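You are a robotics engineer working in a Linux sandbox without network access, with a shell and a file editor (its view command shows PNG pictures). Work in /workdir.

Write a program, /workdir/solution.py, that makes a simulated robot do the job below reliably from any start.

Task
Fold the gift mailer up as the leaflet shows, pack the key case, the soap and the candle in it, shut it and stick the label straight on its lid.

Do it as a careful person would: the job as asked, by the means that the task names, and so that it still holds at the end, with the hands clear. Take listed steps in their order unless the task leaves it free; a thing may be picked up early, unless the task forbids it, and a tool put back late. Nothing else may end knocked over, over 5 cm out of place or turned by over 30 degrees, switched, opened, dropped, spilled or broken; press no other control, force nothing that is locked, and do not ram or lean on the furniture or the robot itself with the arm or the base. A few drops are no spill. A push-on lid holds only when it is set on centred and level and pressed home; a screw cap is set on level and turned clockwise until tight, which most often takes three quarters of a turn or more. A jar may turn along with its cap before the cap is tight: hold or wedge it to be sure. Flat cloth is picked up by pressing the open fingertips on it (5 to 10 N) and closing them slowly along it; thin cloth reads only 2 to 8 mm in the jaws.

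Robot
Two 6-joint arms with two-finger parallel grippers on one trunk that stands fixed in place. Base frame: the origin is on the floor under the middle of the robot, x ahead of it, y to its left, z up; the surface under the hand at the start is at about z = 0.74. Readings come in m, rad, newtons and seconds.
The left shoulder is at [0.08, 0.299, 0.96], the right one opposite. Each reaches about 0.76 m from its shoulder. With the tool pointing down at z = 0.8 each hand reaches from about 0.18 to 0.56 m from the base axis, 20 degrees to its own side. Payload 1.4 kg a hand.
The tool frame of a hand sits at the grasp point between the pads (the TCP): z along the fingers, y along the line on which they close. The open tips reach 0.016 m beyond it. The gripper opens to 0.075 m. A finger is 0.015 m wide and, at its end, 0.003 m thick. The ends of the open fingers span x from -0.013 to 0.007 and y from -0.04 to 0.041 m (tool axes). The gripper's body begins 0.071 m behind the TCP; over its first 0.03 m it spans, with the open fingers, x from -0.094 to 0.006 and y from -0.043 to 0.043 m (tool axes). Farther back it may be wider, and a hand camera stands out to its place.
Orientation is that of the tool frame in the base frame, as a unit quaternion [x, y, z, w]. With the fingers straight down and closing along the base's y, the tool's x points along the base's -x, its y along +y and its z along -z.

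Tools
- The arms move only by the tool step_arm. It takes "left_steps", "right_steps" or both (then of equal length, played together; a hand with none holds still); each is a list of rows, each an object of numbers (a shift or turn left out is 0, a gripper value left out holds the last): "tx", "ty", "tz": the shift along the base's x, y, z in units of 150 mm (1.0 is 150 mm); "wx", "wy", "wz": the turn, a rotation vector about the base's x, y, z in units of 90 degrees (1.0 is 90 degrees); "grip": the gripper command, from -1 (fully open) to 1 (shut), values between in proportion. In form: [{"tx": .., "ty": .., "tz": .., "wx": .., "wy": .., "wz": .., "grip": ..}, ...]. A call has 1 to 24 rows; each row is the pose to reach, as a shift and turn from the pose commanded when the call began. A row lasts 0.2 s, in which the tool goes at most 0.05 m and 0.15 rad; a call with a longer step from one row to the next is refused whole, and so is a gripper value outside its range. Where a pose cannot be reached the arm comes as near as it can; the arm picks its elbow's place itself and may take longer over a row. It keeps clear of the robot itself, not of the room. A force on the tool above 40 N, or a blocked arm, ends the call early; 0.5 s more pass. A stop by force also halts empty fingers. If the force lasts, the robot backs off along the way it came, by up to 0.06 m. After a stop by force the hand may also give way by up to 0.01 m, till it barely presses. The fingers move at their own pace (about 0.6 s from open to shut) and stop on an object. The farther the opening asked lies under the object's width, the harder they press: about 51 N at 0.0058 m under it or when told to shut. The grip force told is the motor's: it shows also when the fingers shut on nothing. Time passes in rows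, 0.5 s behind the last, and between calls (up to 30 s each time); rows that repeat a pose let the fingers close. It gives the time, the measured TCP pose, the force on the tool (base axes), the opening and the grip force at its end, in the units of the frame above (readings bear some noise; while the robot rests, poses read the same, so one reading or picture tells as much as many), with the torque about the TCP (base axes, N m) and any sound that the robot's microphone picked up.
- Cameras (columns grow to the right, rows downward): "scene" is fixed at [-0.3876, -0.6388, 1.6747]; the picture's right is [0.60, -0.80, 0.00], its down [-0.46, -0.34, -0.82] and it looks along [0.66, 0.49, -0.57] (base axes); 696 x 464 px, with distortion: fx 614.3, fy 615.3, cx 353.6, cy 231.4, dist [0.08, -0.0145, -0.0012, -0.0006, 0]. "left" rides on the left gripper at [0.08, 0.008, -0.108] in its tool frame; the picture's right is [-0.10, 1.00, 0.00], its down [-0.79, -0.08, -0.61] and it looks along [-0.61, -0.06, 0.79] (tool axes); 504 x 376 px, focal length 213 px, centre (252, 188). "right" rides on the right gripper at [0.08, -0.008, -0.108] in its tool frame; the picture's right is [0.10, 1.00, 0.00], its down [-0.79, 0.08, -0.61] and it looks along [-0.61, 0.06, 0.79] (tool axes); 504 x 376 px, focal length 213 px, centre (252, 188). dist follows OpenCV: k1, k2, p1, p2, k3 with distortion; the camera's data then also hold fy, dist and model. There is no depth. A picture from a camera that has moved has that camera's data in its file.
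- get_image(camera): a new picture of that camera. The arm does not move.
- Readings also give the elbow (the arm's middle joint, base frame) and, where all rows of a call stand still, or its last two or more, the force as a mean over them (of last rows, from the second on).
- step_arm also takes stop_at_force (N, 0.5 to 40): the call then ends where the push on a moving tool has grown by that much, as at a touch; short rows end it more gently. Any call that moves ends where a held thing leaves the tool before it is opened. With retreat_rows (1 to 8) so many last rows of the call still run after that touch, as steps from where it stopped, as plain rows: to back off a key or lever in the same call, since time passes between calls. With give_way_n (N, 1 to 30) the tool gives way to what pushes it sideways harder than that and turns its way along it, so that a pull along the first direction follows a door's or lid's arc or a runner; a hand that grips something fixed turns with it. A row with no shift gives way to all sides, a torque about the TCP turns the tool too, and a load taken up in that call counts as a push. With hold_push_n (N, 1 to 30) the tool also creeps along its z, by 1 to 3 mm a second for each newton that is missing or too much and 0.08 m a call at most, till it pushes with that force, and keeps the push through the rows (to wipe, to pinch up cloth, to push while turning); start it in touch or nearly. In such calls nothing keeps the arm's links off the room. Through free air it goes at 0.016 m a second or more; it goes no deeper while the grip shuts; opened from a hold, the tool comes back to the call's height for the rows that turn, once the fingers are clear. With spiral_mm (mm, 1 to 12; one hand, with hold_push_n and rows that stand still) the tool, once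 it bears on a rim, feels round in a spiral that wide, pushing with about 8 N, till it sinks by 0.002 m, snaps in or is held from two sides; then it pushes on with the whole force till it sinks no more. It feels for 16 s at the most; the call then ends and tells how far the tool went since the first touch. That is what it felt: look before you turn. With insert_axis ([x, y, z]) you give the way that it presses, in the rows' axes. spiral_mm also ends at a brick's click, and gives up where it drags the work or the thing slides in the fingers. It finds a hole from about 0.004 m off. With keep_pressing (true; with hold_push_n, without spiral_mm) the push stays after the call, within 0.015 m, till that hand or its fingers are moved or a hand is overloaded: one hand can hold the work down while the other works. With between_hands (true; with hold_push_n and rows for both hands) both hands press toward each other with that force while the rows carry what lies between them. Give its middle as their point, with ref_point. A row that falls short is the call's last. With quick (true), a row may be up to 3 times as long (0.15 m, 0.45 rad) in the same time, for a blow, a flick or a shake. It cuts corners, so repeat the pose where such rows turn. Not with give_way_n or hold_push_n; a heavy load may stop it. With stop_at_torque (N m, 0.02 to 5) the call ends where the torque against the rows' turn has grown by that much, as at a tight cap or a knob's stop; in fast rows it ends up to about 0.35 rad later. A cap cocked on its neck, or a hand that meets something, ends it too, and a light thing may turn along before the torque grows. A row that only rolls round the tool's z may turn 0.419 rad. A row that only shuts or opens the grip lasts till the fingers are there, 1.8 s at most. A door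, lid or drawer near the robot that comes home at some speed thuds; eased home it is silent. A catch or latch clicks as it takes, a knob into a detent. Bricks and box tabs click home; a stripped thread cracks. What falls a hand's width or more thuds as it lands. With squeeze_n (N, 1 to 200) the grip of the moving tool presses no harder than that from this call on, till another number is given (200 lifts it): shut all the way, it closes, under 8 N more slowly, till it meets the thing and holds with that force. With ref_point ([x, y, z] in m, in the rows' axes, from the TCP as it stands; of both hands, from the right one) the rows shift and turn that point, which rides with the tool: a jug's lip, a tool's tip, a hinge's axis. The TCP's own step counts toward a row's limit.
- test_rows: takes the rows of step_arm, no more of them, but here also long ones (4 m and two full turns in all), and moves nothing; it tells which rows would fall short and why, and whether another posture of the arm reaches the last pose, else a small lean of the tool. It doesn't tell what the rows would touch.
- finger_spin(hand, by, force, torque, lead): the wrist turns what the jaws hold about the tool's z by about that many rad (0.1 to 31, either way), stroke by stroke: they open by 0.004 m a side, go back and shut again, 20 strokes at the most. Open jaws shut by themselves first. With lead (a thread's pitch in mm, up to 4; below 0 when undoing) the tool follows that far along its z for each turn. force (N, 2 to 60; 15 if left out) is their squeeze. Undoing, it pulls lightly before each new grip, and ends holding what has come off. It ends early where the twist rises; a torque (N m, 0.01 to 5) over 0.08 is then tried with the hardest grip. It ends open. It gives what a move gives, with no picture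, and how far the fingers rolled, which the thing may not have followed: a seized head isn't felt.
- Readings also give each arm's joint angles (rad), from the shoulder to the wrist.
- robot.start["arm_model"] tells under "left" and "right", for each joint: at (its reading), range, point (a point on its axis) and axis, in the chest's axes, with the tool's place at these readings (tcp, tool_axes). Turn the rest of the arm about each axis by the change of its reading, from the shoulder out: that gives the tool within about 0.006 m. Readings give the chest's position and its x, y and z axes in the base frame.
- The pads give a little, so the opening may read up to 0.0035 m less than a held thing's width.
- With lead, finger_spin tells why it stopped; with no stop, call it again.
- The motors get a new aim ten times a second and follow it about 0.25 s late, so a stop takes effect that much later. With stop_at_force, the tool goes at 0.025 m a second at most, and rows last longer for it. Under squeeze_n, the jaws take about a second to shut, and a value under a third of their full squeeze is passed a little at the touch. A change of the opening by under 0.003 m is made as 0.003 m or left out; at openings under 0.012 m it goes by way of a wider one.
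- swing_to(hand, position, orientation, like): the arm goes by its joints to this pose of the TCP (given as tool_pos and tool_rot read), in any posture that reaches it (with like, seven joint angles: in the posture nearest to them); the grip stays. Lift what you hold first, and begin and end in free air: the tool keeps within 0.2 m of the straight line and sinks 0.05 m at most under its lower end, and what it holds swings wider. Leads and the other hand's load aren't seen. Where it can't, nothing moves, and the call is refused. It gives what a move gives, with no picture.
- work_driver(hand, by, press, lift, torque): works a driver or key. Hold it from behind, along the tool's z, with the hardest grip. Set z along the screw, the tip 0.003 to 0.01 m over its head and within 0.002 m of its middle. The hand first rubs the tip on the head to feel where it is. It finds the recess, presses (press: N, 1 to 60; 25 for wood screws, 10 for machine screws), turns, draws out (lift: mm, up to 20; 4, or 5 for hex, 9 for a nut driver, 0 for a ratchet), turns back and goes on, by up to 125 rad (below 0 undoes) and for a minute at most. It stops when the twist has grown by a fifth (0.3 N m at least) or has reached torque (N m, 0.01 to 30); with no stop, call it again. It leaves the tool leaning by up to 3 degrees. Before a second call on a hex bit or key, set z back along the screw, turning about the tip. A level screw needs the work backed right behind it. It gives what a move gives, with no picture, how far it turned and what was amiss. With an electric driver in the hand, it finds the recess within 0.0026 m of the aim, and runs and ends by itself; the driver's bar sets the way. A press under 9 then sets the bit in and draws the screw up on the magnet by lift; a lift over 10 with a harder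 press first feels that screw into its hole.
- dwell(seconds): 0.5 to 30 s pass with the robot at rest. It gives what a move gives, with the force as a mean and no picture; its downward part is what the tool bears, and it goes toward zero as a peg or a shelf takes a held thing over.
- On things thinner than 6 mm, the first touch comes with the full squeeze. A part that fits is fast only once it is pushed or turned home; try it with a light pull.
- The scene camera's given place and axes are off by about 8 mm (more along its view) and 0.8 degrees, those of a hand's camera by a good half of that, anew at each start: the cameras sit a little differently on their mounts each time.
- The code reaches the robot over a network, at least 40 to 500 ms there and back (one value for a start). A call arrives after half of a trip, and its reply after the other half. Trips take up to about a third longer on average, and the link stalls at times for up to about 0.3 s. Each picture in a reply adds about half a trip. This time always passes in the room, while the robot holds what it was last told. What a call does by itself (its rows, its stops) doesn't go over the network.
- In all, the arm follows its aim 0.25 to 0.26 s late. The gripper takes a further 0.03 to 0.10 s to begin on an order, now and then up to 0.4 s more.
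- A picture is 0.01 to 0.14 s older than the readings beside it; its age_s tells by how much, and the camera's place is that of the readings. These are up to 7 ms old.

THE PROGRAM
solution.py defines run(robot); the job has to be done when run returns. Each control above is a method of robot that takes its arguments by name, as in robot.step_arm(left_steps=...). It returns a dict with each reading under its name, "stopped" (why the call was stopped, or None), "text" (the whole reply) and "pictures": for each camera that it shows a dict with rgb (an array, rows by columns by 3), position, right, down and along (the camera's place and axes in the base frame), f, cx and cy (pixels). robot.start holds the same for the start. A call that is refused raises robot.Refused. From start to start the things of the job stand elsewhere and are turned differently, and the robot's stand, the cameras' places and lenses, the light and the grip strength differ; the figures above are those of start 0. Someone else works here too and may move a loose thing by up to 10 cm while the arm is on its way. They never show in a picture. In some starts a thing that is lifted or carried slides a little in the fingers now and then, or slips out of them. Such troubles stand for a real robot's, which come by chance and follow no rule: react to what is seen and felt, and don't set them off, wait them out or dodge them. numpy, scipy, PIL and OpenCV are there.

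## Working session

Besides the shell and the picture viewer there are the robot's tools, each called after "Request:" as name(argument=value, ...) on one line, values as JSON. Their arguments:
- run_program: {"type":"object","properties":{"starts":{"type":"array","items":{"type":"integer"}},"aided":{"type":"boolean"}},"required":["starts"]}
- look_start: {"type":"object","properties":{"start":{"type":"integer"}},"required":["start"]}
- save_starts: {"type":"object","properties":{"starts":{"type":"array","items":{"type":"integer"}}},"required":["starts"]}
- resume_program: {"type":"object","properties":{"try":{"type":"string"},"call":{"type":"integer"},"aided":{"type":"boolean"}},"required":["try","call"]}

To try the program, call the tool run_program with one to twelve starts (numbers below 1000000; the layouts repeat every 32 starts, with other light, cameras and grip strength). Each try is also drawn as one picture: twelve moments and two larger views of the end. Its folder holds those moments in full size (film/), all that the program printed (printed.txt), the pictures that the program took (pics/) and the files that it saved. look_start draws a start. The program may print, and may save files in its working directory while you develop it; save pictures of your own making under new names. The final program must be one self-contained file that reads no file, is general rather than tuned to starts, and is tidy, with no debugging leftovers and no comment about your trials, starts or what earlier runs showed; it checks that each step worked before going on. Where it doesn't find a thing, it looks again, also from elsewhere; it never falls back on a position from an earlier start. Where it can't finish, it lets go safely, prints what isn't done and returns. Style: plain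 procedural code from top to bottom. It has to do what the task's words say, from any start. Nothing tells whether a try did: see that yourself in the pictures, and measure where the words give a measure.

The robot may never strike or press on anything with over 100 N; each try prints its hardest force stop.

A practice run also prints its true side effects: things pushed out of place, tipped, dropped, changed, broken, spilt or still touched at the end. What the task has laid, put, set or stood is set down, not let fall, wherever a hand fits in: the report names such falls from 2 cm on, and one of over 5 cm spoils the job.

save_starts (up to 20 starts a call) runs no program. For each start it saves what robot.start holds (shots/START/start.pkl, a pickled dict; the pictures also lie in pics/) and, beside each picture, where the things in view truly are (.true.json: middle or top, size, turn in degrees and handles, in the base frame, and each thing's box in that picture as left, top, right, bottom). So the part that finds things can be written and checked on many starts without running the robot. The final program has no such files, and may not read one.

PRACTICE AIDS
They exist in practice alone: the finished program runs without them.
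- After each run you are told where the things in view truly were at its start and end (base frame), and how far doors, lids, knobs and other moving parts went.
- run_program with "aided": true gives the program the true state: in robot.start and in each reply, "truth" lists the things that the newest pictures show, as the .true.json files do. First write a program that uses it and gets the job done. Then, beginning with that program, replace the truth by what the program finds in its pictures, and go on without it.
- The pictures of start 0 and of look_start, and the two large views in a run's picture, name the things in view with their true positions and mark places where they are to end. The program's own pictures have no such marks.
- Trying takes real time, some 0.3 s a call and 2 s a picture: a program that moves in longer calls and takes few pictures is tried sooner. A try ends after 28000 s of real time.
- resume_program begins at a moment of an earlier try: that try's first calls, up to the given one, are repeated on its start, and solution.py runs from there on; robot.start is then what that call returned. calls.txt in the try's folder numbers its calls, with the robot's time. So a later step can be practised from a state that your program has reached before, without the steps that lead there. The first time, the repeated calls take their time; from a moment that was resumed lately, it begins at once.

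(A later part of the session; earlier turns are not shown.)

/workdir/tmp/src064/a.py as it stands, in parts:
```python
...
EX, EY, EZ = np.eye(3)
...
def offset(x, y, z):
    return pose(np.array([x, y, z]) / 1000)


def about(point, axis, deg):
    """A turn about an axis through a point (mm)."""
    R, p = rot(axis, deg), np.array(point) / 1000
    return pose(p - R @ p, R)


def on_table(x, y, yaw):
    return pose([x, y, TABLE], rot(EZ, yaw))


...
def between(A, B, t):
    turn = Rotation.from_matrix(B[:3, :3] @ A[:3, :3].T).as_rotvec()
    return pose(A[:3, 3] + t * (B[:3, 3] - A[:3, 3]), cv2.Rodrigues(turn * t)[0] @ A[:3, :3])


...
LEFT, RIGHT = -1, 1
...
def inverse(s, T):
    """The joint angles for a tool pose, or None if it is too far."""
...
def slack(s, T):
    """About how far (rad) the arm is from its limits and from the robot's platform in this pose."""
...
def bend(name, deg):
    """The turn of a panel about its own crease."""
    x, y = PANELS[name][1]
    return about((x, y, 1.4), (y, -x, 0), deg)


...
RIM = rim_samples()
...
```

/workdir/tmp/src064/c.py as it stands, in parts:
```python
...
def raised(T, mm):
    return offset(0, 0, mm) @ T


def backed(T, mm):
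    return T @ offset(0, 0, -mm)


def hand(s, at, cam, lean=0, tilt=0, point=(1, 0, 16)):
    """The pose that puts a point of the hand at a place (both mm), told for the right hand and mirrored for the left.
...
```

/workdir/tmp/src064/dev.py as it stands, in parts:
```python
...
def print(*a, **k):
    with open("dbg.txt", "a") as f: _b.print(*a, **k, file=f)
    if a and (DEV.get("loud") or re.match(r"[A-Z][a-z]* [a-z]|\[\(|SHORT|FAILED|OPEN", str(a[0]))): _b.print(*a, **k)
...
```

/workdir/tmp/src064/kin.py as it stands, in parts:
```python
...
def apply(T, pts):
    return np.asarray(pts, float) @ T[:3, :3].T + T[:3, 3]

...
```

```bash
cd /workdir; cat > tmp/s6.py <<'E'
import sys; sys.path.insert(0,'/workdir/tools')
from body import *
from scipy.optimize import minimize
np.set_printoptions(precision=2,suppress=True,linewidth=200)
WALL_GRIP = hand(RIGHT, (50, -99.5, 1.4), 0, 42, 90)
RP=np.c_[RIM[:,:2],0*RIM[:,0]]
def parts(p,foot_x):
    x,y,z,yaw,roll,pitch,wl=p
    B=raised(on_table(x/1000,y/1000,yaw),z)@about((0,0,0),EY,roll)@about((0,0,0),-EX,pitch);W=hand(LEFT,(85,182,1.3),-90,wl,-90)
    sh=lambda deg,b=0,lid=0:B@bend('back',deg)@bend('lid',lid)@offset(0,0,b)@W
    N=offset(-45,0,-25);H=on_table(min(0.37,foot_x-0.31),0.04,-75)@about((55,283,0),-EX,45)@about((55,0,0),EY,10)
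    P=apply(B,RP);q=inverse(RIGHT,B@WALL_GRIP)
    return dict(right=min(slack(RIGHT,between(H@WALL_GRIP,B@WALL_GRIP,t)) for t in(0.7,0.85,1))-0.1,near=slack(RIGHT,N@B@WALL_GRIP)-0.1,appr=min(slack(LEFT,backed(B@W,m)) for m in(80,0)),
      shut=min(slack(LEFT,sh(d,10)) for d in(22,44,66,88,110,132)),end=slack(LEFT,sh(163,28)),rel=min(slack(LEFT,sh(110,0,-48)),slack(LEFT,backed(N@sh(100,0,-20),75)))-0.05,
      low=(P[:,2].min()-0.74-0.045)*10,leaf=(foot_x+0.3*(P[:,2]-0.74)-P[:,0]).min()*10,
      flap=(apply(N@B,RP[RP[:,0]>0.1])[:,2].min()-0.74-0.07)*10)
def cost(p,f): v=np.array(list(parts(p,f).values()));return np.log(np.exp(-25*v).sum())/25
for f in (0.75,0.64):
    p0=np.array([min(440,1000*f-235),20,220,-51,21,31,-22.]);print(f,{k:round(float(v),2) for k,v in parts(p0,f).items()})
    r=minimize(lambda d:cost(p0+d*(3,3,3,1,1,1,1),f)+2e-5*d@d,np.zeros(7),method='Nelder-Mead',options=dict(initial_simplex=np.vstack([np.zeros(7),5*np.eye(7)]),maxfev=900))
    p=p0+r.x*(3,3,3,1,1,1,1);print(p.round(),{k:round(float(v),2) for k,v in parts(p,f).items()})
E
python3 tmp/s6.py
```

```text
0.75 {'right': 0.05, 'near': 0.06, 'appr': 0.13, 'shut': 0.26, 'end': 0.16, 'rel': 0.26, 'low': 0.18, 'leaf': 1.39, 'flap': -0.16}
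[456.  24. 294. -63.  12.  29.  22.] {'right': 0.44, 'near': 0.49, 'appr': 0.46, 'shut': 0.53, 'end': 0.46, 'rel': 0.46, 'low': 1.02, 'leaf': 1.06, 'flap': 0.79}
0.64 {'right': 0.06, 'near': 0.08, 'appr': 0.15, 'shut': 0.26, 'end': -0.12, 'rel': 0.28, 'low': 0.18, 'leaf': 0.64, 'flap': -0.16}
[436.  54. 324. -68.  28.  39.  12.] {'right': 0.44, 'near': 0.47, 'appr': 0.5, 'shut': 0.58, 'end': 0.6, 'rel': 0.44, 'low': 0.94, 'leaf': 0.56, 'flap': 0.58}
```

```bash
cd /workdir; sed -i 's/p0+d\*(3,3,3,1,1,1,1),f)+2e-5/p0+d*(3,3,3,1,1,1,0),f)+W*1e-5/; s/p=p0+r.x\*(3,3,3,1,1,1,1)/p=p0+r.x*(3,3,3,1,1,1,0)/; s/^for f in (0.75,0.64):/for f,W in ((0.75,3),(0.75,15),(0.64,3),(0.64,15)):/' tmp/s6.py; cat >> tmp/s6.py <<'E'
for p in ([430,30,270,-57,24,36,-22],[430,35,280,-58,26,38,-22]):
    for f in (0.64,0.75): print(p,f,{k:round(float(v),2) for k,v in parts(np.array(p,float),f).items()})
E
python3 tmp/s6.py
```

```text
0.75 {'right': 0.05, 'near': 0.06, 'appr': 0.13, 'shut': 0.26, 'end': 0.16, 'rel': 0.26, 'low': 0.18, 'leaf': 1.39, 'flap': -0.16}
[471.  15. 221. -52.  17.  20. -22.] {'right': 0.1, 'near': 0.12, 'appr': 0.13, 'shut': 0.28, 'end': 0.17, 'rel': 0.33, 'low': 0.65, 'leaf': 0.86, 'flap': 0.22}
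0.75 {'right': 0.05, 'near': 0.06, 'appr': 0.13, 'shut': 0.26, 'end': 0.16, 'rel': 0.26, 'low': 0.18, 'leaf': 1.39, 'flap': -0.16}
[454.  18. 237. -53.  18.  27. -22.] {'right': 0.1, 'near': 0.12, 'appr': 0.11, 'shut': 0.24, 'end': 0.17, 'rel': 0.2, 'low': 0.51, 'leaf': 1.16, 'flap': 0.16}
0.64 {'right': 0.06, 'near': 0.08, 'appr': 0.15, 'shut': 0.26, 'end': -0.12, 'rel': 0.28, 'low': 0.18, 'leaf': 0.64, 'flap': -0.16}
[441.   3. 245. -55.  19.  30. -22.] {'right': 0.11, 'near': 0.13, 'appr': 0.1, 'shut': 0.23, 'end': 0.14, 'rel': 0.15, 'low': 0.49, 'leaf': 0.19, 'flap': 0.16}
0.64 {'right': 0.06, 'near': 0.08, 'appr': 0.15, 'shut': 0.26, 'end': -0.12, 'rel': 0.28, 'low': 0.18, 'leaf': 0.64, 'flap': -0.16}
[439.  13. 243. -54.  19.  30. -22.] {'right': 0.1, 'near': 0.12, 'appr': 0.11, 'shut': 0.23, 'end': 0.12, 'rel': 0.16, 'low': 0.46, 'leaf': 0.25, 'flap': 0.13}
[430, 30, 270, -57, 24, 36, -22] 0.64 {'right': 0.15, 'near': 0.18, 'appr': -0.17, 'shut': -1.0, 'end': 0.28, 'rel': -1.05, 'low': 0.5, 'leaf': 0.54, 'flap': 0.17}
[430, 30, 270, -57, 24, 36, -22] 0.75 {'right': 0.15, 'near': 0.18, 'appr': -0.17, 'shut': -1.0, 'end': 0.28, 'rel': -1.05, 'low': 0.5, 'leaf': 1.64, 'flap': 0.17}
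[430, 35, 280, -58, 26, 38, -22] 0.64 {'right': 0.15, 'near': 0.19, 'appr': -0.22, 'shut': -1.0, 'end': 0.37, 'rel': -1.05, 'low': 0.53, 'leaf': 0.63, 'flap': 0.19}
[430, 35, 280, -58, 26, 38, -22] 0.75 {'right': 0.15, 'near': 0.19, 'appr': -0.22, 'shut': -1.0, 'end': 0.37, 'rel': -1.05, 'low': 0.53, 'leaf': 1.73, 'flap': 0.19}
```

```bash
cd /workdir; cat > tmp/s6.py <<'E'
import sys; sys.path.insert(0,'/workdir/tools')
from body import *
from scipy.optimize import minimize
np.set_printoptions(precision=2,suppress=True,linewidth=200)
WALL_GRIP = hand(RIGHT, (50, -99.5, 1.4), 0, 42, 90)
RP=np.c_[RIM[:,:2],0*RIM[:,0]];W=hand(LEFT,(85,182,1.3),-90,-22,-90)
def mk(x,y,z,yaw,roll,pitch): return raised(on_table(x/1000,y/1000,yaw),z)@about((0,0,0),EY,roll)@about((0,0,0),-EX,pitch)
def parts(p,foot_x):
    B=mk(*p[:6]);D=offset(*p[6:9])
    at=lambda deg:between(B,D@B,np.clip((deg-66)/97,0,1))
    sh=lambda deg,b=0,lid=0:at(deg+lid)@bend('back',deg)@bend('lid',lid)@offset(0,0,b)@W
    H=on_table(min(0.37,foot_x-0.31),0.04,-75)@about((55,283,0),-EX,45)@about((55,0,0),EY,10)
    P=apply(B,RP)
    return dict(right=min(slack(RIGHT,between(H@WALL_GRIP,B@WALL_GRIP,t)) for t in(0.7,0.85,1))-0.1,far=slack(RIGHT,D@B@WALL_GRIP)-0.1,appr=min(slack(LEFT,backed(B@W,m)) for m in(90,0)),
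      shut=min(slack(LEFT,sh(d,10)) for d in(22,44,66,88,110,132)),end=slack(LEFT,sh(163,28)),rel=min(slack(LEFT,sh(110,0,-48)),slack(LEFT,backed(B@bend('back',100)@bend('lid',-20)@W,75))),
      low=(P[:,2].min()-0.74-0.035)*10,leaf=(foot_x+0.3*(P[:,2]-0.74)-P[:,0]).min()*10,
      flap=(apply(B,RP[RP[:,0]>0.1])[:,2].min()-0.74-0.085)*10)
def cost(p,f): v=np.array(list(parts(p,f).values()));return np.log(np.exp(-25*v).sum())/25
sc=np.array([3,3,3,1,1,1,3,3,3])
for f,Wt in ((0.64,2),(0.64,8)):
    p0=np.array([410,20,220,-56,18,28,30,0,30.])
    r=minimize(lambda d:cost(p0+d*sc,f)+Wt*1e-5*d@d,np.zeros(9),method='Nelder-Mead',options=dict(initial_simplex=np.vstack([np.zeros(9),5*np.eye(9)]),maxfev=1500))
    p=p0+r.x*sc;print(p.round(),{k:round(float(v),2) for k,v in parts(p,f).items()})
E
python3 tmp/s6.py
```

```text
[406. -16. 211. -56.  18.  18.  79.  32.  18.] {'right': 0.1, 'far': 0.19, 'appr': 0.14, 'shut': 0.31, 'end': 0.29, 'rel': 0.32, 'low': 0.73, 'leaf': 0.3, 'flap': 0.26}
[417.  -2. 211. -54.  20.  20.  52.  21.  29.] {'right': 0.1, 'far': 0.15, 'appr': 0.13, 'shut': 0.32, 'end': 0.19, 'rel': 0.25, 'low': 0.67, 'leaf': 0.25, 'flap': 0.2}
```

```bash
cd /workdir && wc -l src/*.py && cat src/a.py src/b.py
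```

```text
   223 src/a.py
   301 src/b.py
    27 src/box.py
   215 src/c.py
   172 src/calib.py
   400 src/d.py
    81 src/dev.py
   219 src/e.py
   114 src/f.py
   198 src/g.py
   177 src/h.py
    40 src/i.py
    68 src/kin.py
   122 src/mot.py
   102 src/mot0.py
     4 src/p.py
    17 src/p1.py
    20 src/p2.py
    15 src/p3.py
     1 src/saved.py
    86 src/vis0.py
  2602 total
"""Folds a gift mailer, packs three gifts in it, shuts it and labels it, with two arms.

Poses are 4x4 matrices in metres.  Places on the mailer are told in millimetres in its own frame:
x to its right, y toward the lid, z up.  The side s is +1 for the right and -1 for the left.
"""
import heapq
import re

import cv2
import numpy as np
from scipy import ndimage
from scipy.spatial.transform import Rotation

# ---------------------------------------------------------------- geometry

EX, EY, EZ = np.eye(3)
TABLE = 0.74


def unit(v):
    v = np.asarray(v, float)
    return v / np.linalg.norm(v)


def sincos(deg):
    return np.sin(np.radians(deg)), np.cos(np.radians(deg))


def rot(axis, deg):
    return cv2.Rodrigues(unit(axis) * np.radians(deg))[0]


def pose(p, R=np.eye(3)):
    T = np.eye(4)
    T[:3, :3], T[:3, 3] = R, p
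    return T


def inv(T):
    return pose(-T[:3, :3].T @ T[:3, 3], T[:3, :3].T)


def apply(T, points):
    return np.asarray(points, float) @ T[:3, :3].T + T[:3, 3]


def frame(z, x):
    z = unit(z)
    x = unit(x - z * (x @ z))
    return np.column_stack([x, np.cross(z, x), z])


def twist(v):
    return pose(v[:3], cv2.Rodrigues(np.asarray(v[3:], float))[0])


def untwist(T):
    return np.r_[T[:3, 3], Rotation.from_matrix(T[:3, :3]).as_rotvec()]


def offset(x, y, z):
    return pose(np.array([x, y, z]) / 1000)


def about(point, axis, deg):
    """A turn about an axis through a point (mm)."""
    R, p = rot(axis, deg), np.array(point) / 1000
    return pose(p - R @ p, R)


def on_table(x, y, yaw):
    return pose([x, y, TABLE], rot(EZ, yaw))


def yaw_of(T):
    return np.degrees(np.arctan2(T[1, 0], T[0, 0]))


def wrap(deg, period=360):
    return (deg + period / 2) % period - period / 2


def between(A, B, t):
    turn = Rotation.from_matrix(B[:3, :3] @ A[:3, :3].T).as_rotvec()
    return pose(A[:3, 3] + t * (B[:3, 3] - A[:3, 3]), cv2.Rodrigues(turn * t)[0] @ A[:3, :3])


def distance(A, B):
    d = untwist(inv(A) @ B)
    return np.linalg.norm(d[:3]), np.linalg.norm(d[3:])


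# ---------------------------------------------------------------- the arms

LEFT, RIGHT = -1, 1
NAME = {LEFT: "left", RIGHT: "right"}
Q_LOW = np.array([-2.583, -1.536, 0.035, -1.536, 0.035, -2.059])
Q_HIGH = np.array([3.019, 2.059, 3.054, 1.536, 3.107, 2.059])
Q_REF = np.array([0, 0, np.pi / 2, 0, np.pi / 2, 0])
TIP = np.array([0.001, 0, 0.016])
WRIST = np.array([-0.044, 0, -0.1663])


def foot(s):
    return np.array([0.06, -0.3 * s, 0.96])


def forward(s, q):
    """The tool's pose at these joint angles, and a point on each joint's axis with its direction."""
    points = foot(s) + [(0, 0, 0), (0.02, 0, 0), (0.02, 0, 0.264), (0.265, 0, 0.324), (0.339, 0, 0.324), (0.339, 0, 0.324)]
    axes = np.array([s * EZ, EY, EY, EY, -s * EZ, s * EX])
    T = np.eye(4)
    for i in range(6):
        points[i], axes[i] = apply(T, points[i]), T[:3, :3] @ axes[i]
        R = cv2.Rodrigues(axes[i] * (q[i] - Q_REF[i]))[0]
        T = pose(points[i] - R @ points[i], R) @ T
    return T @ pose(foot(s) + [0.5053, 0, 0.28], frame(EX, -EZ)), points, axes


def inverse(s, T):
    """The joint angles for a tool pose, or None if it is too far."""
    x, z, w = T[:3, 0], T[:3, 2], apply(T, WRIST) - foot(s)
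    yaw = np.arctan2(w[1], w[0])
    out = np.array([np.cos(yaw), np.sin(yaw), 0])
    bend = np.arcsin(np.clip(z @ np.cross(EZ, out), -1, 1))
    pitch = np.pi / 2 - np.arctan2(z @ out, -z[2])
    r, h = np.hypot(w[0], w[1]) - 0.02 - 0.074 * np.cos(pitch), w[2] + 0.074 * np.sin(pitch)
    upper, fore, d = 0.264, np.hypot(0.245, 0.06), np.hypot(r, h)
    c = (upper ** 2 + d ** 2 - fore ** 2) / (2 * upper * d)
    if abs(c) > 1:
        return None
    shoulder = np.arctan2(r, h) - np.arccos(c)
    slope = np.arctan2(upper * np.cos(shoulder) - h, r - upper * np.sin(shoulder)) + np.arctan2(0.06, 0.245)
    x0 = -np.sin(pitch) * out - np.cos(pitch) * EZ
    roll = np.arctan2(np.cross(x0, x) @ z, x0 @ x)
    return np.array([s * yaw, shoulder, slope - shoulder + np.pi / 2, pitch - slope, np.pi / 2 - s * bend, s * roll])


def slack(s, T):
    """About how far (rad) the arm is from its limits and from the robot's platform in this pose."""
    q = inverse(s, T)
    if q is None:
        return -1.0
    wrist, eye = apply(T, [WRIST, (0.08, 0, -0.108)])
    return min((q - Q_LOW).min(), (Q_HIGH - q).min(), q[2] - 0.35, 8 * (wrist[0] - 0.205), 8 * max(eye[0] - 0.19, eye[2] - 0.93))


def weight_torques(s, q):
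    T, P, A = forward(s, q)
    at = np.array([(P[1] + P[2]) / 2, (P[2] + P[3]) / 2, 0.3 * P[3] + 0.7 * P[4], *apply(T, [(-0.044, 0, -0.15), (-0.04, 0, -0.085)])])
    weights = 9.81 * np.array([1.47, 0.98, 0.47, 0.4, 0.7])
    levers = np.array([0 * EZ] + [weights[i - 1:] @ (at[i - 1:] - P[i]) for i in range(1, 6)])
    return levers[:, 0] * A[:, 1] - levers[:, 1] * A[:, 0]


# ---------------------------------------------------------------- the mailer's shape

CARD = 0.0026
# Each panel of the flat blank: its parent, the crease's distance from the middle, its outline.
PANELS = {
    "base": (None, None, [(88.2, -51.5), (88.2, 51.5), (-88.2, 51.5), (-88.2, -51.5)]),
    "front": ("base", (0, -51.5), [(85, -120.4), (85, -51.5), (-85, -51.5), (-85, -120.4)]),
    "back": ("base", (0, 51.5), [(85, 51.5), (85, 120.4), (-85, 120.4), (-85, 51.5)]),
    "lid": ("back", (0, 120.4), [(77.5, 120.4), (77.5, 220), (-77.5, 220), (-77.5, 120.4)]),
    "tuck": ("lid", (0, 220), [(72.2, 220), (72.2, 263.4), (67.6, 275.7), (55.3, 283.2),
                               (-55.3, 283.2), (-67.6, 275.7), (-72.2, 263.4), (-72.2, 220)]),
}
for side, word in NAME.items():
    for part, parent, crease, outline in (
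            (" front ear", "front", 85, [(85, -118.6), (107.6, -116.9), (132.2, -102.5), (132.2, -58), (130, -53), (85, -53)]),
            (" back ear", "back", 85, [(85, 53), (130, 53), (132.2, 58), (132.2, 102.5), (107.6, 116.9), (85, 118.6)]),
            (" outer", "base", 88.2, [(88.2, -52.3), (157.3, -52.3), (157.3, 52.3), (88.2, 52.3)]),
            (" top", word + " outer", 157.3, [(157.3, -48.8), (164.1, -48.8), (164.1, 48.8), (157.3, 48.8)]),
            (" inner", word + " top", 164.1, [(164.1, -48.6), (231.5, -45.7), (231.5, 45.7), (164.1, 48.6)]),
            (" wing", "lid", 77.5, [(77.5, 123.2), (91.6, 126.6), (106.2, 133.8), (122.3, 147.7), (136.8, 166.5),
                                    (136.8, 192.7), (77.5, 213.8)])):
        PANELS[word + part] = (parent, (crease * side, 0), [(x * side, y) for x, y in outline[::side]])
CREASES = list(PANELS)[1:]
OUTLINES = [np.array(outline) / 1000 for _, _, outline in PANELS.values()]


def bend(name, deg):
    """The turn of a panel about its own crease."""
    x, y = PANELS[name][1]
    return about((x, y, 1.4), (y, -x, 0), deg)


def panel_poses(bends):
    """Where the flat coordinates of each panel lie in the mailer's frame when the creases have these angles."""
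    out = {"base": np.eye(4)}
    for name in CREASES:
        out[name] = out[PANELS[name][0]] @ bend(name, bends.get(name, 0))
    return out


def hangs_from(name, crease):
    return name == crease or (name != "base" and hangs_from(PANELS[name][0], crease))


def inside(outline, xy):
    edge, to = np.roll(outline, -1, 0) - outline, xy[:, None] - outline
    return (edge[:, 0] * to[..., 1] - edge[:, 1] * to[..., 0] > -2e-5).all(1)


def rim_samples():
    """Rows of x, y, tangent, panel number and whether the edge is a cut one, every 4 mm round each panel."""
    rows = []
    for k, (name, outline) in enumerate(zip(PANELS, OUTLINES)):
        kin = [o for other, o in zip(PANELS, OUTLINES) if name == PANELS[other][0] or other == PANELS[name][0]]
        for a, b in zip(outline, np.roll(outline, -1, 0)):
            n, t = int(np.linalg.norm(b - a) / 0.004) - 1, unit(b - a)
            for p in a + np.outer((np.arange(n) + 1) / (n + 1), b - a):
                notch = (name == "front" and np.hypot(p[0], p[1] + 0.12) < 0.014) or (abs(p[0]) > 0.231 and abs(p[1]) < 0.011)
                if not notch:
                    beyond = p + 0.002 * np.array([[t[1], -t[0]]])
                    rows.append([*p, *t, k, not any(inside(o, beyond)[0] for o in kin)])
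    return np.array(rows)


RIM = rim_samples()
RIM_PANEL = RIM[:, 4].astype(int)
RIM_MOVES = np.array([[hangs_from(name, crease) for crease in CREASES] for name in PANELS])[RIM_PANEL]


# ---------------------------------------------------------------- what the robot believes

# One Kalman filter holds each arm's errors (joint offsets, camera mount, sag, foot), the scene camera's
# error, the mailer's pose (as a small change of belief["box"]) and the angles of its creases.
PART = {LEFT: np.arange(24), RIGHT: np.arange(24, 48), "scene": np.arange(48, 54), "box": np.arange(54, 60),
        "bends": np.arange(60, 60 + len(CREASES))}
ARM_MEAN = np.r_[np.zeros(12), 0, 0.0006, 0.0001, 0.002, 0.001, 0, 0.0016, 0, -0.0013, 0, -0.008, 0]
ARM_SPREAD = np.r_[0.02, 0.02, 0.02, 0.035, 0.03, 0.04, 0.003, 0.003, 0.005, 0.006, 0.006, 0.006,
                   1e-5, 0.0004, 0.0008, 0.002, 0.002, 1e-5, 0.005, 0.003, 0.002, 0.009, 0.005, 0.001]
JOINT_PLAY = np.array([0.002, 0.001, 0.001, 0.002, 0.003, 0.004])
belief = {"x": np.r_[ARM_MEAN, ARM_MEAN, np.zeros(12 + len(CREASES))],
          "P": np.diag(np.r_[ARM_SPREAD, ARM_SPREAD, 0.008, 0.008, 0.014, 0.01, 0.01, 0.01, np.full(6 + len(CREASES), 1e-3)] ** 2),
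          "box": np.eye(4), "mount": {}}


def forget(index, mean, spread):
    belief["x"][index] = mean
    belief["P"][index, :] = belief["P"][:, index] = 0
    belief["P"][index, index] = np.square(spread)


def expect_box(B, mm, deg, lying=True):
    """Believe that the mailer is at B, give or take so much; when lying, flat on the table."""
    rise, tilt = (0.3, 0.2) if lying else (mm, deg)
    belief["box"] = on_table(B[0, 3], B[1, 3], yaw_of(B)) if lying else B
    forget(PART["box"], 0, np.r_[np.array([mm, mm, rise]) / 1000, np.radians([tilt, tilt, deg])])


def expect_bend(name, deg, spread):
    forget(PART["bends"][CREASES.index(name)], np.radians(deg), np.radians(spread))


def box(x=None):
    return belief["box"] @ twist((belief["x"] if x is None else x)[PART["box"]])


def bends(x=None):
    return dict(zip(CREASES, np.degrees((belief["x"] if x is None else x)[PART["bends"]])))


def doubt(name):
    i = PART["bends"][CREASES.index(name)]
    return np.degrees(np.sqrt(belief["P"][i, i]))


def panel(name):
    return box() @ panel_poses(bends())[name]


def foot_error(s, errors):
    return pose(foot(s)) @ twist(errors[18:24]) @ pose(-foot(s))


def true_tool(s, q, x=None):
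    errors = (belief["x"] if x is None else x)[PART[s]]
    return foot_error(s, errors) @ forward(s, q + errors[:6] + errors[12:18] * weight_torques(s, q))[0]


def motor_angles(s, T):
    errors = belief["x"][PART[s]]
    q = inverse(s, inv(foot_error(s, errors)) @ T)
    return None if q is None else q - errors[:6] - errors[12:18] * weight_torques(s, q)


def kalman(J, miss, R):
    gain = belief["P"] @ J.T @ np.linalg.inv(J @ belief["P"] @ J.T + R)
    belief["x"] = belief["x"] + gain @ miss
    P = belief["P"] - gain @ J @ belief["P"]
    belief["P"] = (P + P.T) / 2


# ---------------------------------------------------------------- pictures

def prepare(source, raw, readings):
    """A picture with its arm's angles and with maps of how teal each pixel is."""
    pic = dict(raw, source=source)
    if source != "scene":
        pic["q"] = np.delete(readings[NAME[source] + "_joint angles"], 2)
    r, g, b = cv2.split(cv2.GaussianBlur(pic["rgb"].astype(np.float32), (0, 0), 0.6))
    cool = 0.6 * g + 0.4 * b
    pic["cool"] = cool - r
    pic["teal"] = (cool - r) / (cool + r + 10)
    pic["teal"][(pic["teal"] > 0) & ((b > 1.35 * g + 4) | (b < 0.55 * g - 4))] = 0
    dark = cv2.dilate(r, np.ones((3, 3))) < 0.42 * np.median(r[pic["teal"] < -0.1])
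    pic["teal"][dark] = np.maximum(pic["teal"][dark], -0.05)
    return pic


def given_camera(pic):
    return pose(pic["position"], frame(pic["along"], np.array(pic["right"])))


def camera(pic, x=None):
    x, source = belief["x"] if x is None else x, pic["source"]
    if source == "scene":
        return given_camera(pic) @ twist(x[PART[source]])
    return true_tool(source, pic["q"], x) @ belief["mount"][source] @ twist(x[PART[source]][6:12])


def project(pic, C, points):
    v = apply(inv(C), points)
    x, y = v[..., 0] / np.maximum(v[..., 2], 1e-3), v[..., 1] / np.maximum(v[..., 2], 1e-3)
    if "dist" in pic:
        k1, k2, p1, p2, k3 = pic["dist"]
        r2 = np.minimum(x * x + y * y, 1.5)
        g = 1 + r2 * (k1 + r2 * (k2 + r2 * k3))
        x, y = x * g + 2 * p1 * x * y + p2 * (r2 + 2 * x * x), y * g + p1 * (r2 + 2 * y * y) + 2 * p2 * x * y
    return np.stack([x * pic["f"] + pic["cx"], y * pic.get("fy", pic["f"]) + pic["cy"]], -1)


def sample(image, uv, fill=np.nan):
    return ndimage.map_coordinates(image, [uv[..., 1], uv[..., 0]], order=1, cval=fill)


def across(pic, C, points, tangents):
    """Where points of a line show in the picture, and the line's normal there."""
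    uv = project(pic, C, points)
    t = project(pic, C, points + tangents * 1e-3) - uv
    t /= np.linalg.norm(t, axis=1)[:, None] + 1e-12
    return uv, np.c_[-t[:, 1], t[:, 0]]


def top_view(pic, image, xs, ys, z):
    """The picture as a map of the level plane at height z."""
    C, (X, Y) = camera(pic), np.meshgrid(xs, ys, indexing="ij")
    points = np.dstack([X, Y, np.full_like(X, z)])
    return np.where(apply(inv(C), points)[..., 2] > 0.03, sample(image, project(pic, C, points)), np.nan)


def camera_slopes(pic, C, points, normals):
    """How far points move along their normals in the picture for a small twist of the camera."""
    uv = project(pic, C, points)
    return np.stack([((project(pic, C @ twist(e * 1e-5), points) - uv) * normals).sum(1) / 1e-5 for e in np.eye(6)], 1)


def fit_mount(s, pics):
    """Find how a hand's camera sits, from the outline of its open fingers, which stays colourless in all pictures."""
    finger = np.array([(6.1, 56.9, -40.1), (6.7, 44.6, -12.5), (7.2, 40.8, 6.4), (5.7, 40.2, 15.9), (5.0, 37.8, 15.9),
                       (-5.2, 37.7, 16.1), (-18.8, 38.1, 3.5), (-34.3, 38.7, -17.7)]) / 1000
    points, tangents = [], []
    for sign in (1, -1):
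        corners = finger * [1, sign, 1]
        for a, b, n in zip(corners, corners[1:], (8, 8, 8, 2, 3, 8, 8)):
            points += [a + (b - a) * (i + 0.5) / n for i in range(n)]
            tangents += [unit(b - a) * sign] * n
    points, tangents = np.array(points), np.array(tangents)
    pic, colour, C = pics[0], np.mean([np.abs(p["cool"]) for p in pics], 0), belief["mount"][s]
    uv, normals = across(pic, C, points, tangents)
    shifts = np.mgrid[-18:19, -18:19].reshape(2, -1).T
    step = sample(colour, uv + shifts[:, None] + 3 * normals, 0) - sample(colour, uv + shifts[:, None] - 3 * normals, 0)
    m = np.r_[-shifts[np.clip(step, -15, 15).sum(1).argmax()] * 0.15 / pic["f"], 0, 0, 0, 0]
    prior = 1 / ARM_SPREAD[6:12] ** 2
    for reach in (5, 4, 3, 2.5):
        uv, normals = across(pic, C @ twist(m), points, tangents)
        v = sample(colour, uv[:, None] + np.linspace(-reach, reach, 21)[:, None] * normals[:, None], 0)
        low, high = v[:, :2].mean(1), v[:, -2:].mean(1)
        off = (0.5 - np.clip((v - low[:, None]) / (high - low + 1e-6)[:, None], 0, 1).mean(1)) * 2.1 * reach
        w = ((high > low + 12) & (low < 0.45 * high)) / (1 + (3 * off / reach) ** 2)
        J = camera_slopes(pic, C @ twist(m), points, normals)
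        H = J.T @ (J * w[:, None]) + np.diag(prior)
        m = m + np.linalg.solve(H, J.T @ (w * off) - prior * m)
    if w.sum() < 30:
        return False
    i = PART[s][6:12]
    belief["x"][i], belief["P"][np.ix_(i, i)] = m, np.linalg.inv(H)
    return True


def match_blank(pics, centre, span, yaws):
    """The pose of the flat blank that covers the most teal, and the share of its area that is seen to be teal."""
    cell, n, m = 0.004, 75, int(span / 0.004)
    steps = cell * np.arange(-n - m, n + m + 1)
    maps = [top_view(pic, pic["teal"], centre[0] + steps, centre[1] + steps, TABLE + CARD) for pic in pics]
    vote = np.clip(sum((t > 0.12) * 1.0 - (t < -0.1) for t in maps), -1, 1).astype(np.float32)
    best, share = None, -1
    for yaw in yaws:
        shape = np.zeros((2 * n + 1, 2 * n + 1), np.float32)
        for outline in OUTLINES:
            corners = (outline @ rot(EZ, yaw)[:2, :2].T / cell + n)[:, ::-1]
            cv2.fillConvexPoly(shape, np.round(corners * 8).astype(np.int32), 1, shift=3)
        score = cv2.matchTemplate(vote, shape, cv2.TM_CCORR) / shape.sum()
        if score.max() > share:
            i, j = np.unravel_index(score.argmax(), score.shape)
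            best, share = on_table(centre[0] + (i - m) * cell, centre[1] + (j - m) * cell, yaw), score.max()
    return best, share


def match_box(pics):
    """The pose, within 0.14 m and 45 degrees of the believed one, in which the folded mailer covers the most teal."""
    points = np.vstack([apply(T, np.c_[0.3 * outline.mean(0) + 0.7 * outline, np.zeros(len(outline))])
                        for T, outline in zip(panel_poses(bends()).values(), OUTLINES)]
                       + [apply(T, np.c_[0.97 * RIM[RIM_PANEL == k][::4, :2] + 0.03 * OUTLINES[k].mean(0), 0 * RIM[RIM_PANEL == k][::4, 0]])
                          for k, T in enumerate(panel_poses(bends()).values())])
    best = np.array([*box()[:2, 3], yaw_of(box())])
    for step in (0.014, 0.004):
        shifts = step * np.c_[np.mgrid[-10:11, -10:11].reshape(2, -1).T, np.zeros(441)]
        yaws, scores = best[2] + 600 * step * np.arange(-5, 6), []
        for yaw in yaws:
            at = apply(on_table(*best[:2], yaw), points) + shifts[:, None]
            teal = [sample(pic["teal"], project(pic, camera(pic), at), 0) for pic in pics]
            scores.append(sum((t > 0.12) * 1.0 - 2 * (t < -0.1) for t in teal).sum(1))
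        k, i = np.unravel_index(np.argmax(scores), np.shape(scores))
        best = np.array([*(best[:2] + shifts[i, :2]), yaws[k]])
    return on_table(*best)


def card_hit(poses, eye, points):
    """For the ray to each point, the share of the way at which it meets each panel (inf if it misses)."""
    hits = np.full((len(points), len(poses)), np.inf)
    for k, (T, outline) in enumerate(zip(poses, OUTLINES)):
        start, way = apply(inv(T), eye), (points - eye) @ T[:3, :3]
        t = (CARD / 2 - start[2]) / (way[:, 2] + 1e-12)
        hits[:, k] = np.where((t > 0) & inside(outline, start[:2] + t[:, None] * way[:, :2]), t, np.inf)
    return hits


def seen_rim(pic, C, angles):
    """The rim points of the faces that a camera sees, with the card's cut edge or the room next to them."""
    poses = np.array(list(panel_poses(dict(zip(CREASES, np.degrees(angles)))).values()))
    R, eye = poses[RIM_PANEL, :3, :3], C[:3, 3]
    middle = np.einsum("nij,nj->ni", R, np.c_[RIM[:, :2], np.full(len(RIM), CARD / 2)]) + poses[RIM_PANEL, :3, 3]
    tangents = np.einsum("nij,nj->ni", R[..., :2], RIM[:, 2:4])
    facing = ((eye - middle) * R[..., 2]).sum(1) / np.linalg.norm(eye - middle, axis=1)
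    half = np.sign(facing)[:, None] * R[..., 2] * CARD / 2
    points = middle + half
    uv, normals = across(pic, C, points, tangents * np.sign(facing)[:, None])
    depth = apply(inv(C), points)[:, 2]
    keep = (abs(facing) > 0.12) & (depth > 0.03) & (uv > 0).all(1) & (uv < pic["teal"].shape[::-1]).all(1)
    outward = normals @ C[:3, :2].T * (depth / pic["f"])[:, None]
    cut_width = ((project(pic, C, middle - half) - uv) * normals).sum(1) * RIM[:, 5]
    others = RIM_PANEL[keep, None] != np.arange(len(poses))
    within = np.where(others, card_hit(poses, eye, (points - 2 * outward)[keep]), np.inf).min(1)
    beyond = np.where(others, card_hit(poses, eye, (points + 3 * outward)[keep]), np.inf).min(1)
    good = (within > 1) & (np.isinf(beyond) | ((beyond > 1 + 0.006 / depth[keep]) & (cut_width[keep] > 2)))
    index = np.flatnonzero(keep)[good]
    J = np.zeros((len(index), len(CREASES)))
    for k, name in enumerate(CREASES):
        (x, y), T = PANELS[name][1], poses[k + 1]
        swing = np.cross(T[:3, :3] @ unit((y, -x, 0)), points[index] - apply(T, (x / 1000, y / 1000, CARD / 2)))
        J[:, k] = RIM_MOVES[index, k] * ((project(pic, C, points[index] + 1e-5 * swing) - uv[index]) * normals[index]).sum(1) / 1e-5
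    J = np.c_[camera_slopes(pic, C, points[index], normals[index]), J]
    return uv[index], normals[index], J, np.isinf(beyond[good]), index


def find_edges(pic, uv, normals, reach, against_room):
    """How far along each normal the teal ends, whether such an end was found, and whether the view is free there."""
    s, k = np.arange(-reach - 3, reach + 3.01, 0.5), 5
    at = uv[:, None] + s[:, None] * normals[:, None]
    teal, cool = sample(pic["teal"], at), np.nan_to_num(sample(pic["cool"], at))
    drop = np.nan_to_num(teal[:, k - 2:-k - 2] - teal[:, k + 2:len(s) - k + 2])
    ends = np.where(against_room[:, None], teal[:, 2 * k:] < -0.1, (teal[:, k + 2:len(s) - k + 2] < 0.1) & (drop > 0.15) & (reach < 10))
    score = np.where((teal[:, :-2 * k] > 0.12) & ends, drop * (1 - 0.4 * abs(s[k:-k]) / reach), 0)
    j = score.argmax(1) + k
    run = cool[np.arange(len(uv))[:, None], j[:, None] + np.arange(-k, k + 1)]
    run = np.minimum.accumulate(run, axis=1)
    high, low = run[:, :2].mean(1), run[:, -1]
    off = s[j] - 2.75 + 0.5 * np.clip((run - low[:, None]) / (high - low + 1e-6)[:, None], 0, 1).sum(1)
    free = ((teal[:, [0, -1]] > 0.12) | (teal[:, [0, -1]] < -0.1)).all(1)
    return off, score.max(1) > 0.03, free


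def fit_box(pic, start=None):
    """Fit the mailer's outline to a picture and update the belief.  Gives the share of the outline that fits."""
    def view(x):
        return inv(box(x)) @ camera(pic, x)
    C0, angles, n = view(belief["x"]), belief["x"][PART["bends"]], 6 + len(CREASES)
    link, noise = np.zeros((n, len(belief["x"]))), np.diag(np.r_[[2e-4] * 3, [5e-4] * 3, [0.004] * len(CREASES)] ** 2)
    link[6:, PART["bends"]] = np.eye(len(CREASES))
    for i in np.r_[PART[pic["source"]], PART["box"]]:
        link[:6, i] = untwist(inv(C0) @ view(belief["x"] + 1e-5 * (np.arange(len(belief["x"])) == i))) / 1e-5
    if pic["source"] != "scene":
        play = link[:, PART[pic["source"]][:6]] * JOINT_PLAY
        noise += play @ play.T
    spread = link @ belief["P"] @ link.T + noise
    prior, m = np.linalg.inv(spread), np.zeros(n)
    if start is not None:
        m[:6] = untwist(inv(C0) @ inv(start) @ camera(pic))
    for limit in (40, 30, 20, 14, 9, 6, 4, 3, 3):
        uv, normals, J, against_room, index = seen_rim(pic, C0 @ twist(m[:6]), angles + m[6:])
        if len(uv) < 20:
            return 0
        unsure = np.sqrt(((J @ spread) * J).sum(1))
        reach = int(min(limit, 4 + 3 * np.percentile(unsure, 80)))
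        off, found, free = find_edges(pic, uv, normals, reach, against_room)
        found &= abs(off) < 3 + 3.5 * unsure
        scale, d = max(0.6, reach / 4), np.zeros(n)
        for _ in range(6):
            w = found / (1 + ((off - J @ d) / scale) ** 2)
            H = J.T @ (J * w[:, None]) / scale ** 2
            d = np.linalg.solve(H + prior, J.T @ (w * off) / scale ** 2 - prior @ m)
        m = m + d
    fits = found & (abs(off - J @ d) < 1.5)
    share = fits.sum() / max(1, (fits | (free & against_room)).sum())
    pic["fit"] = (uv, fits, free, index, m @ prior @ m)
    if fits.sum() < 20 or share < 0.5:
        return 0
    R = np.linalg.inv(H / 2 + 1e-4 * prior)
    kalman(link, m + R @ prior @ m / 2, R + noise)
    return share
```

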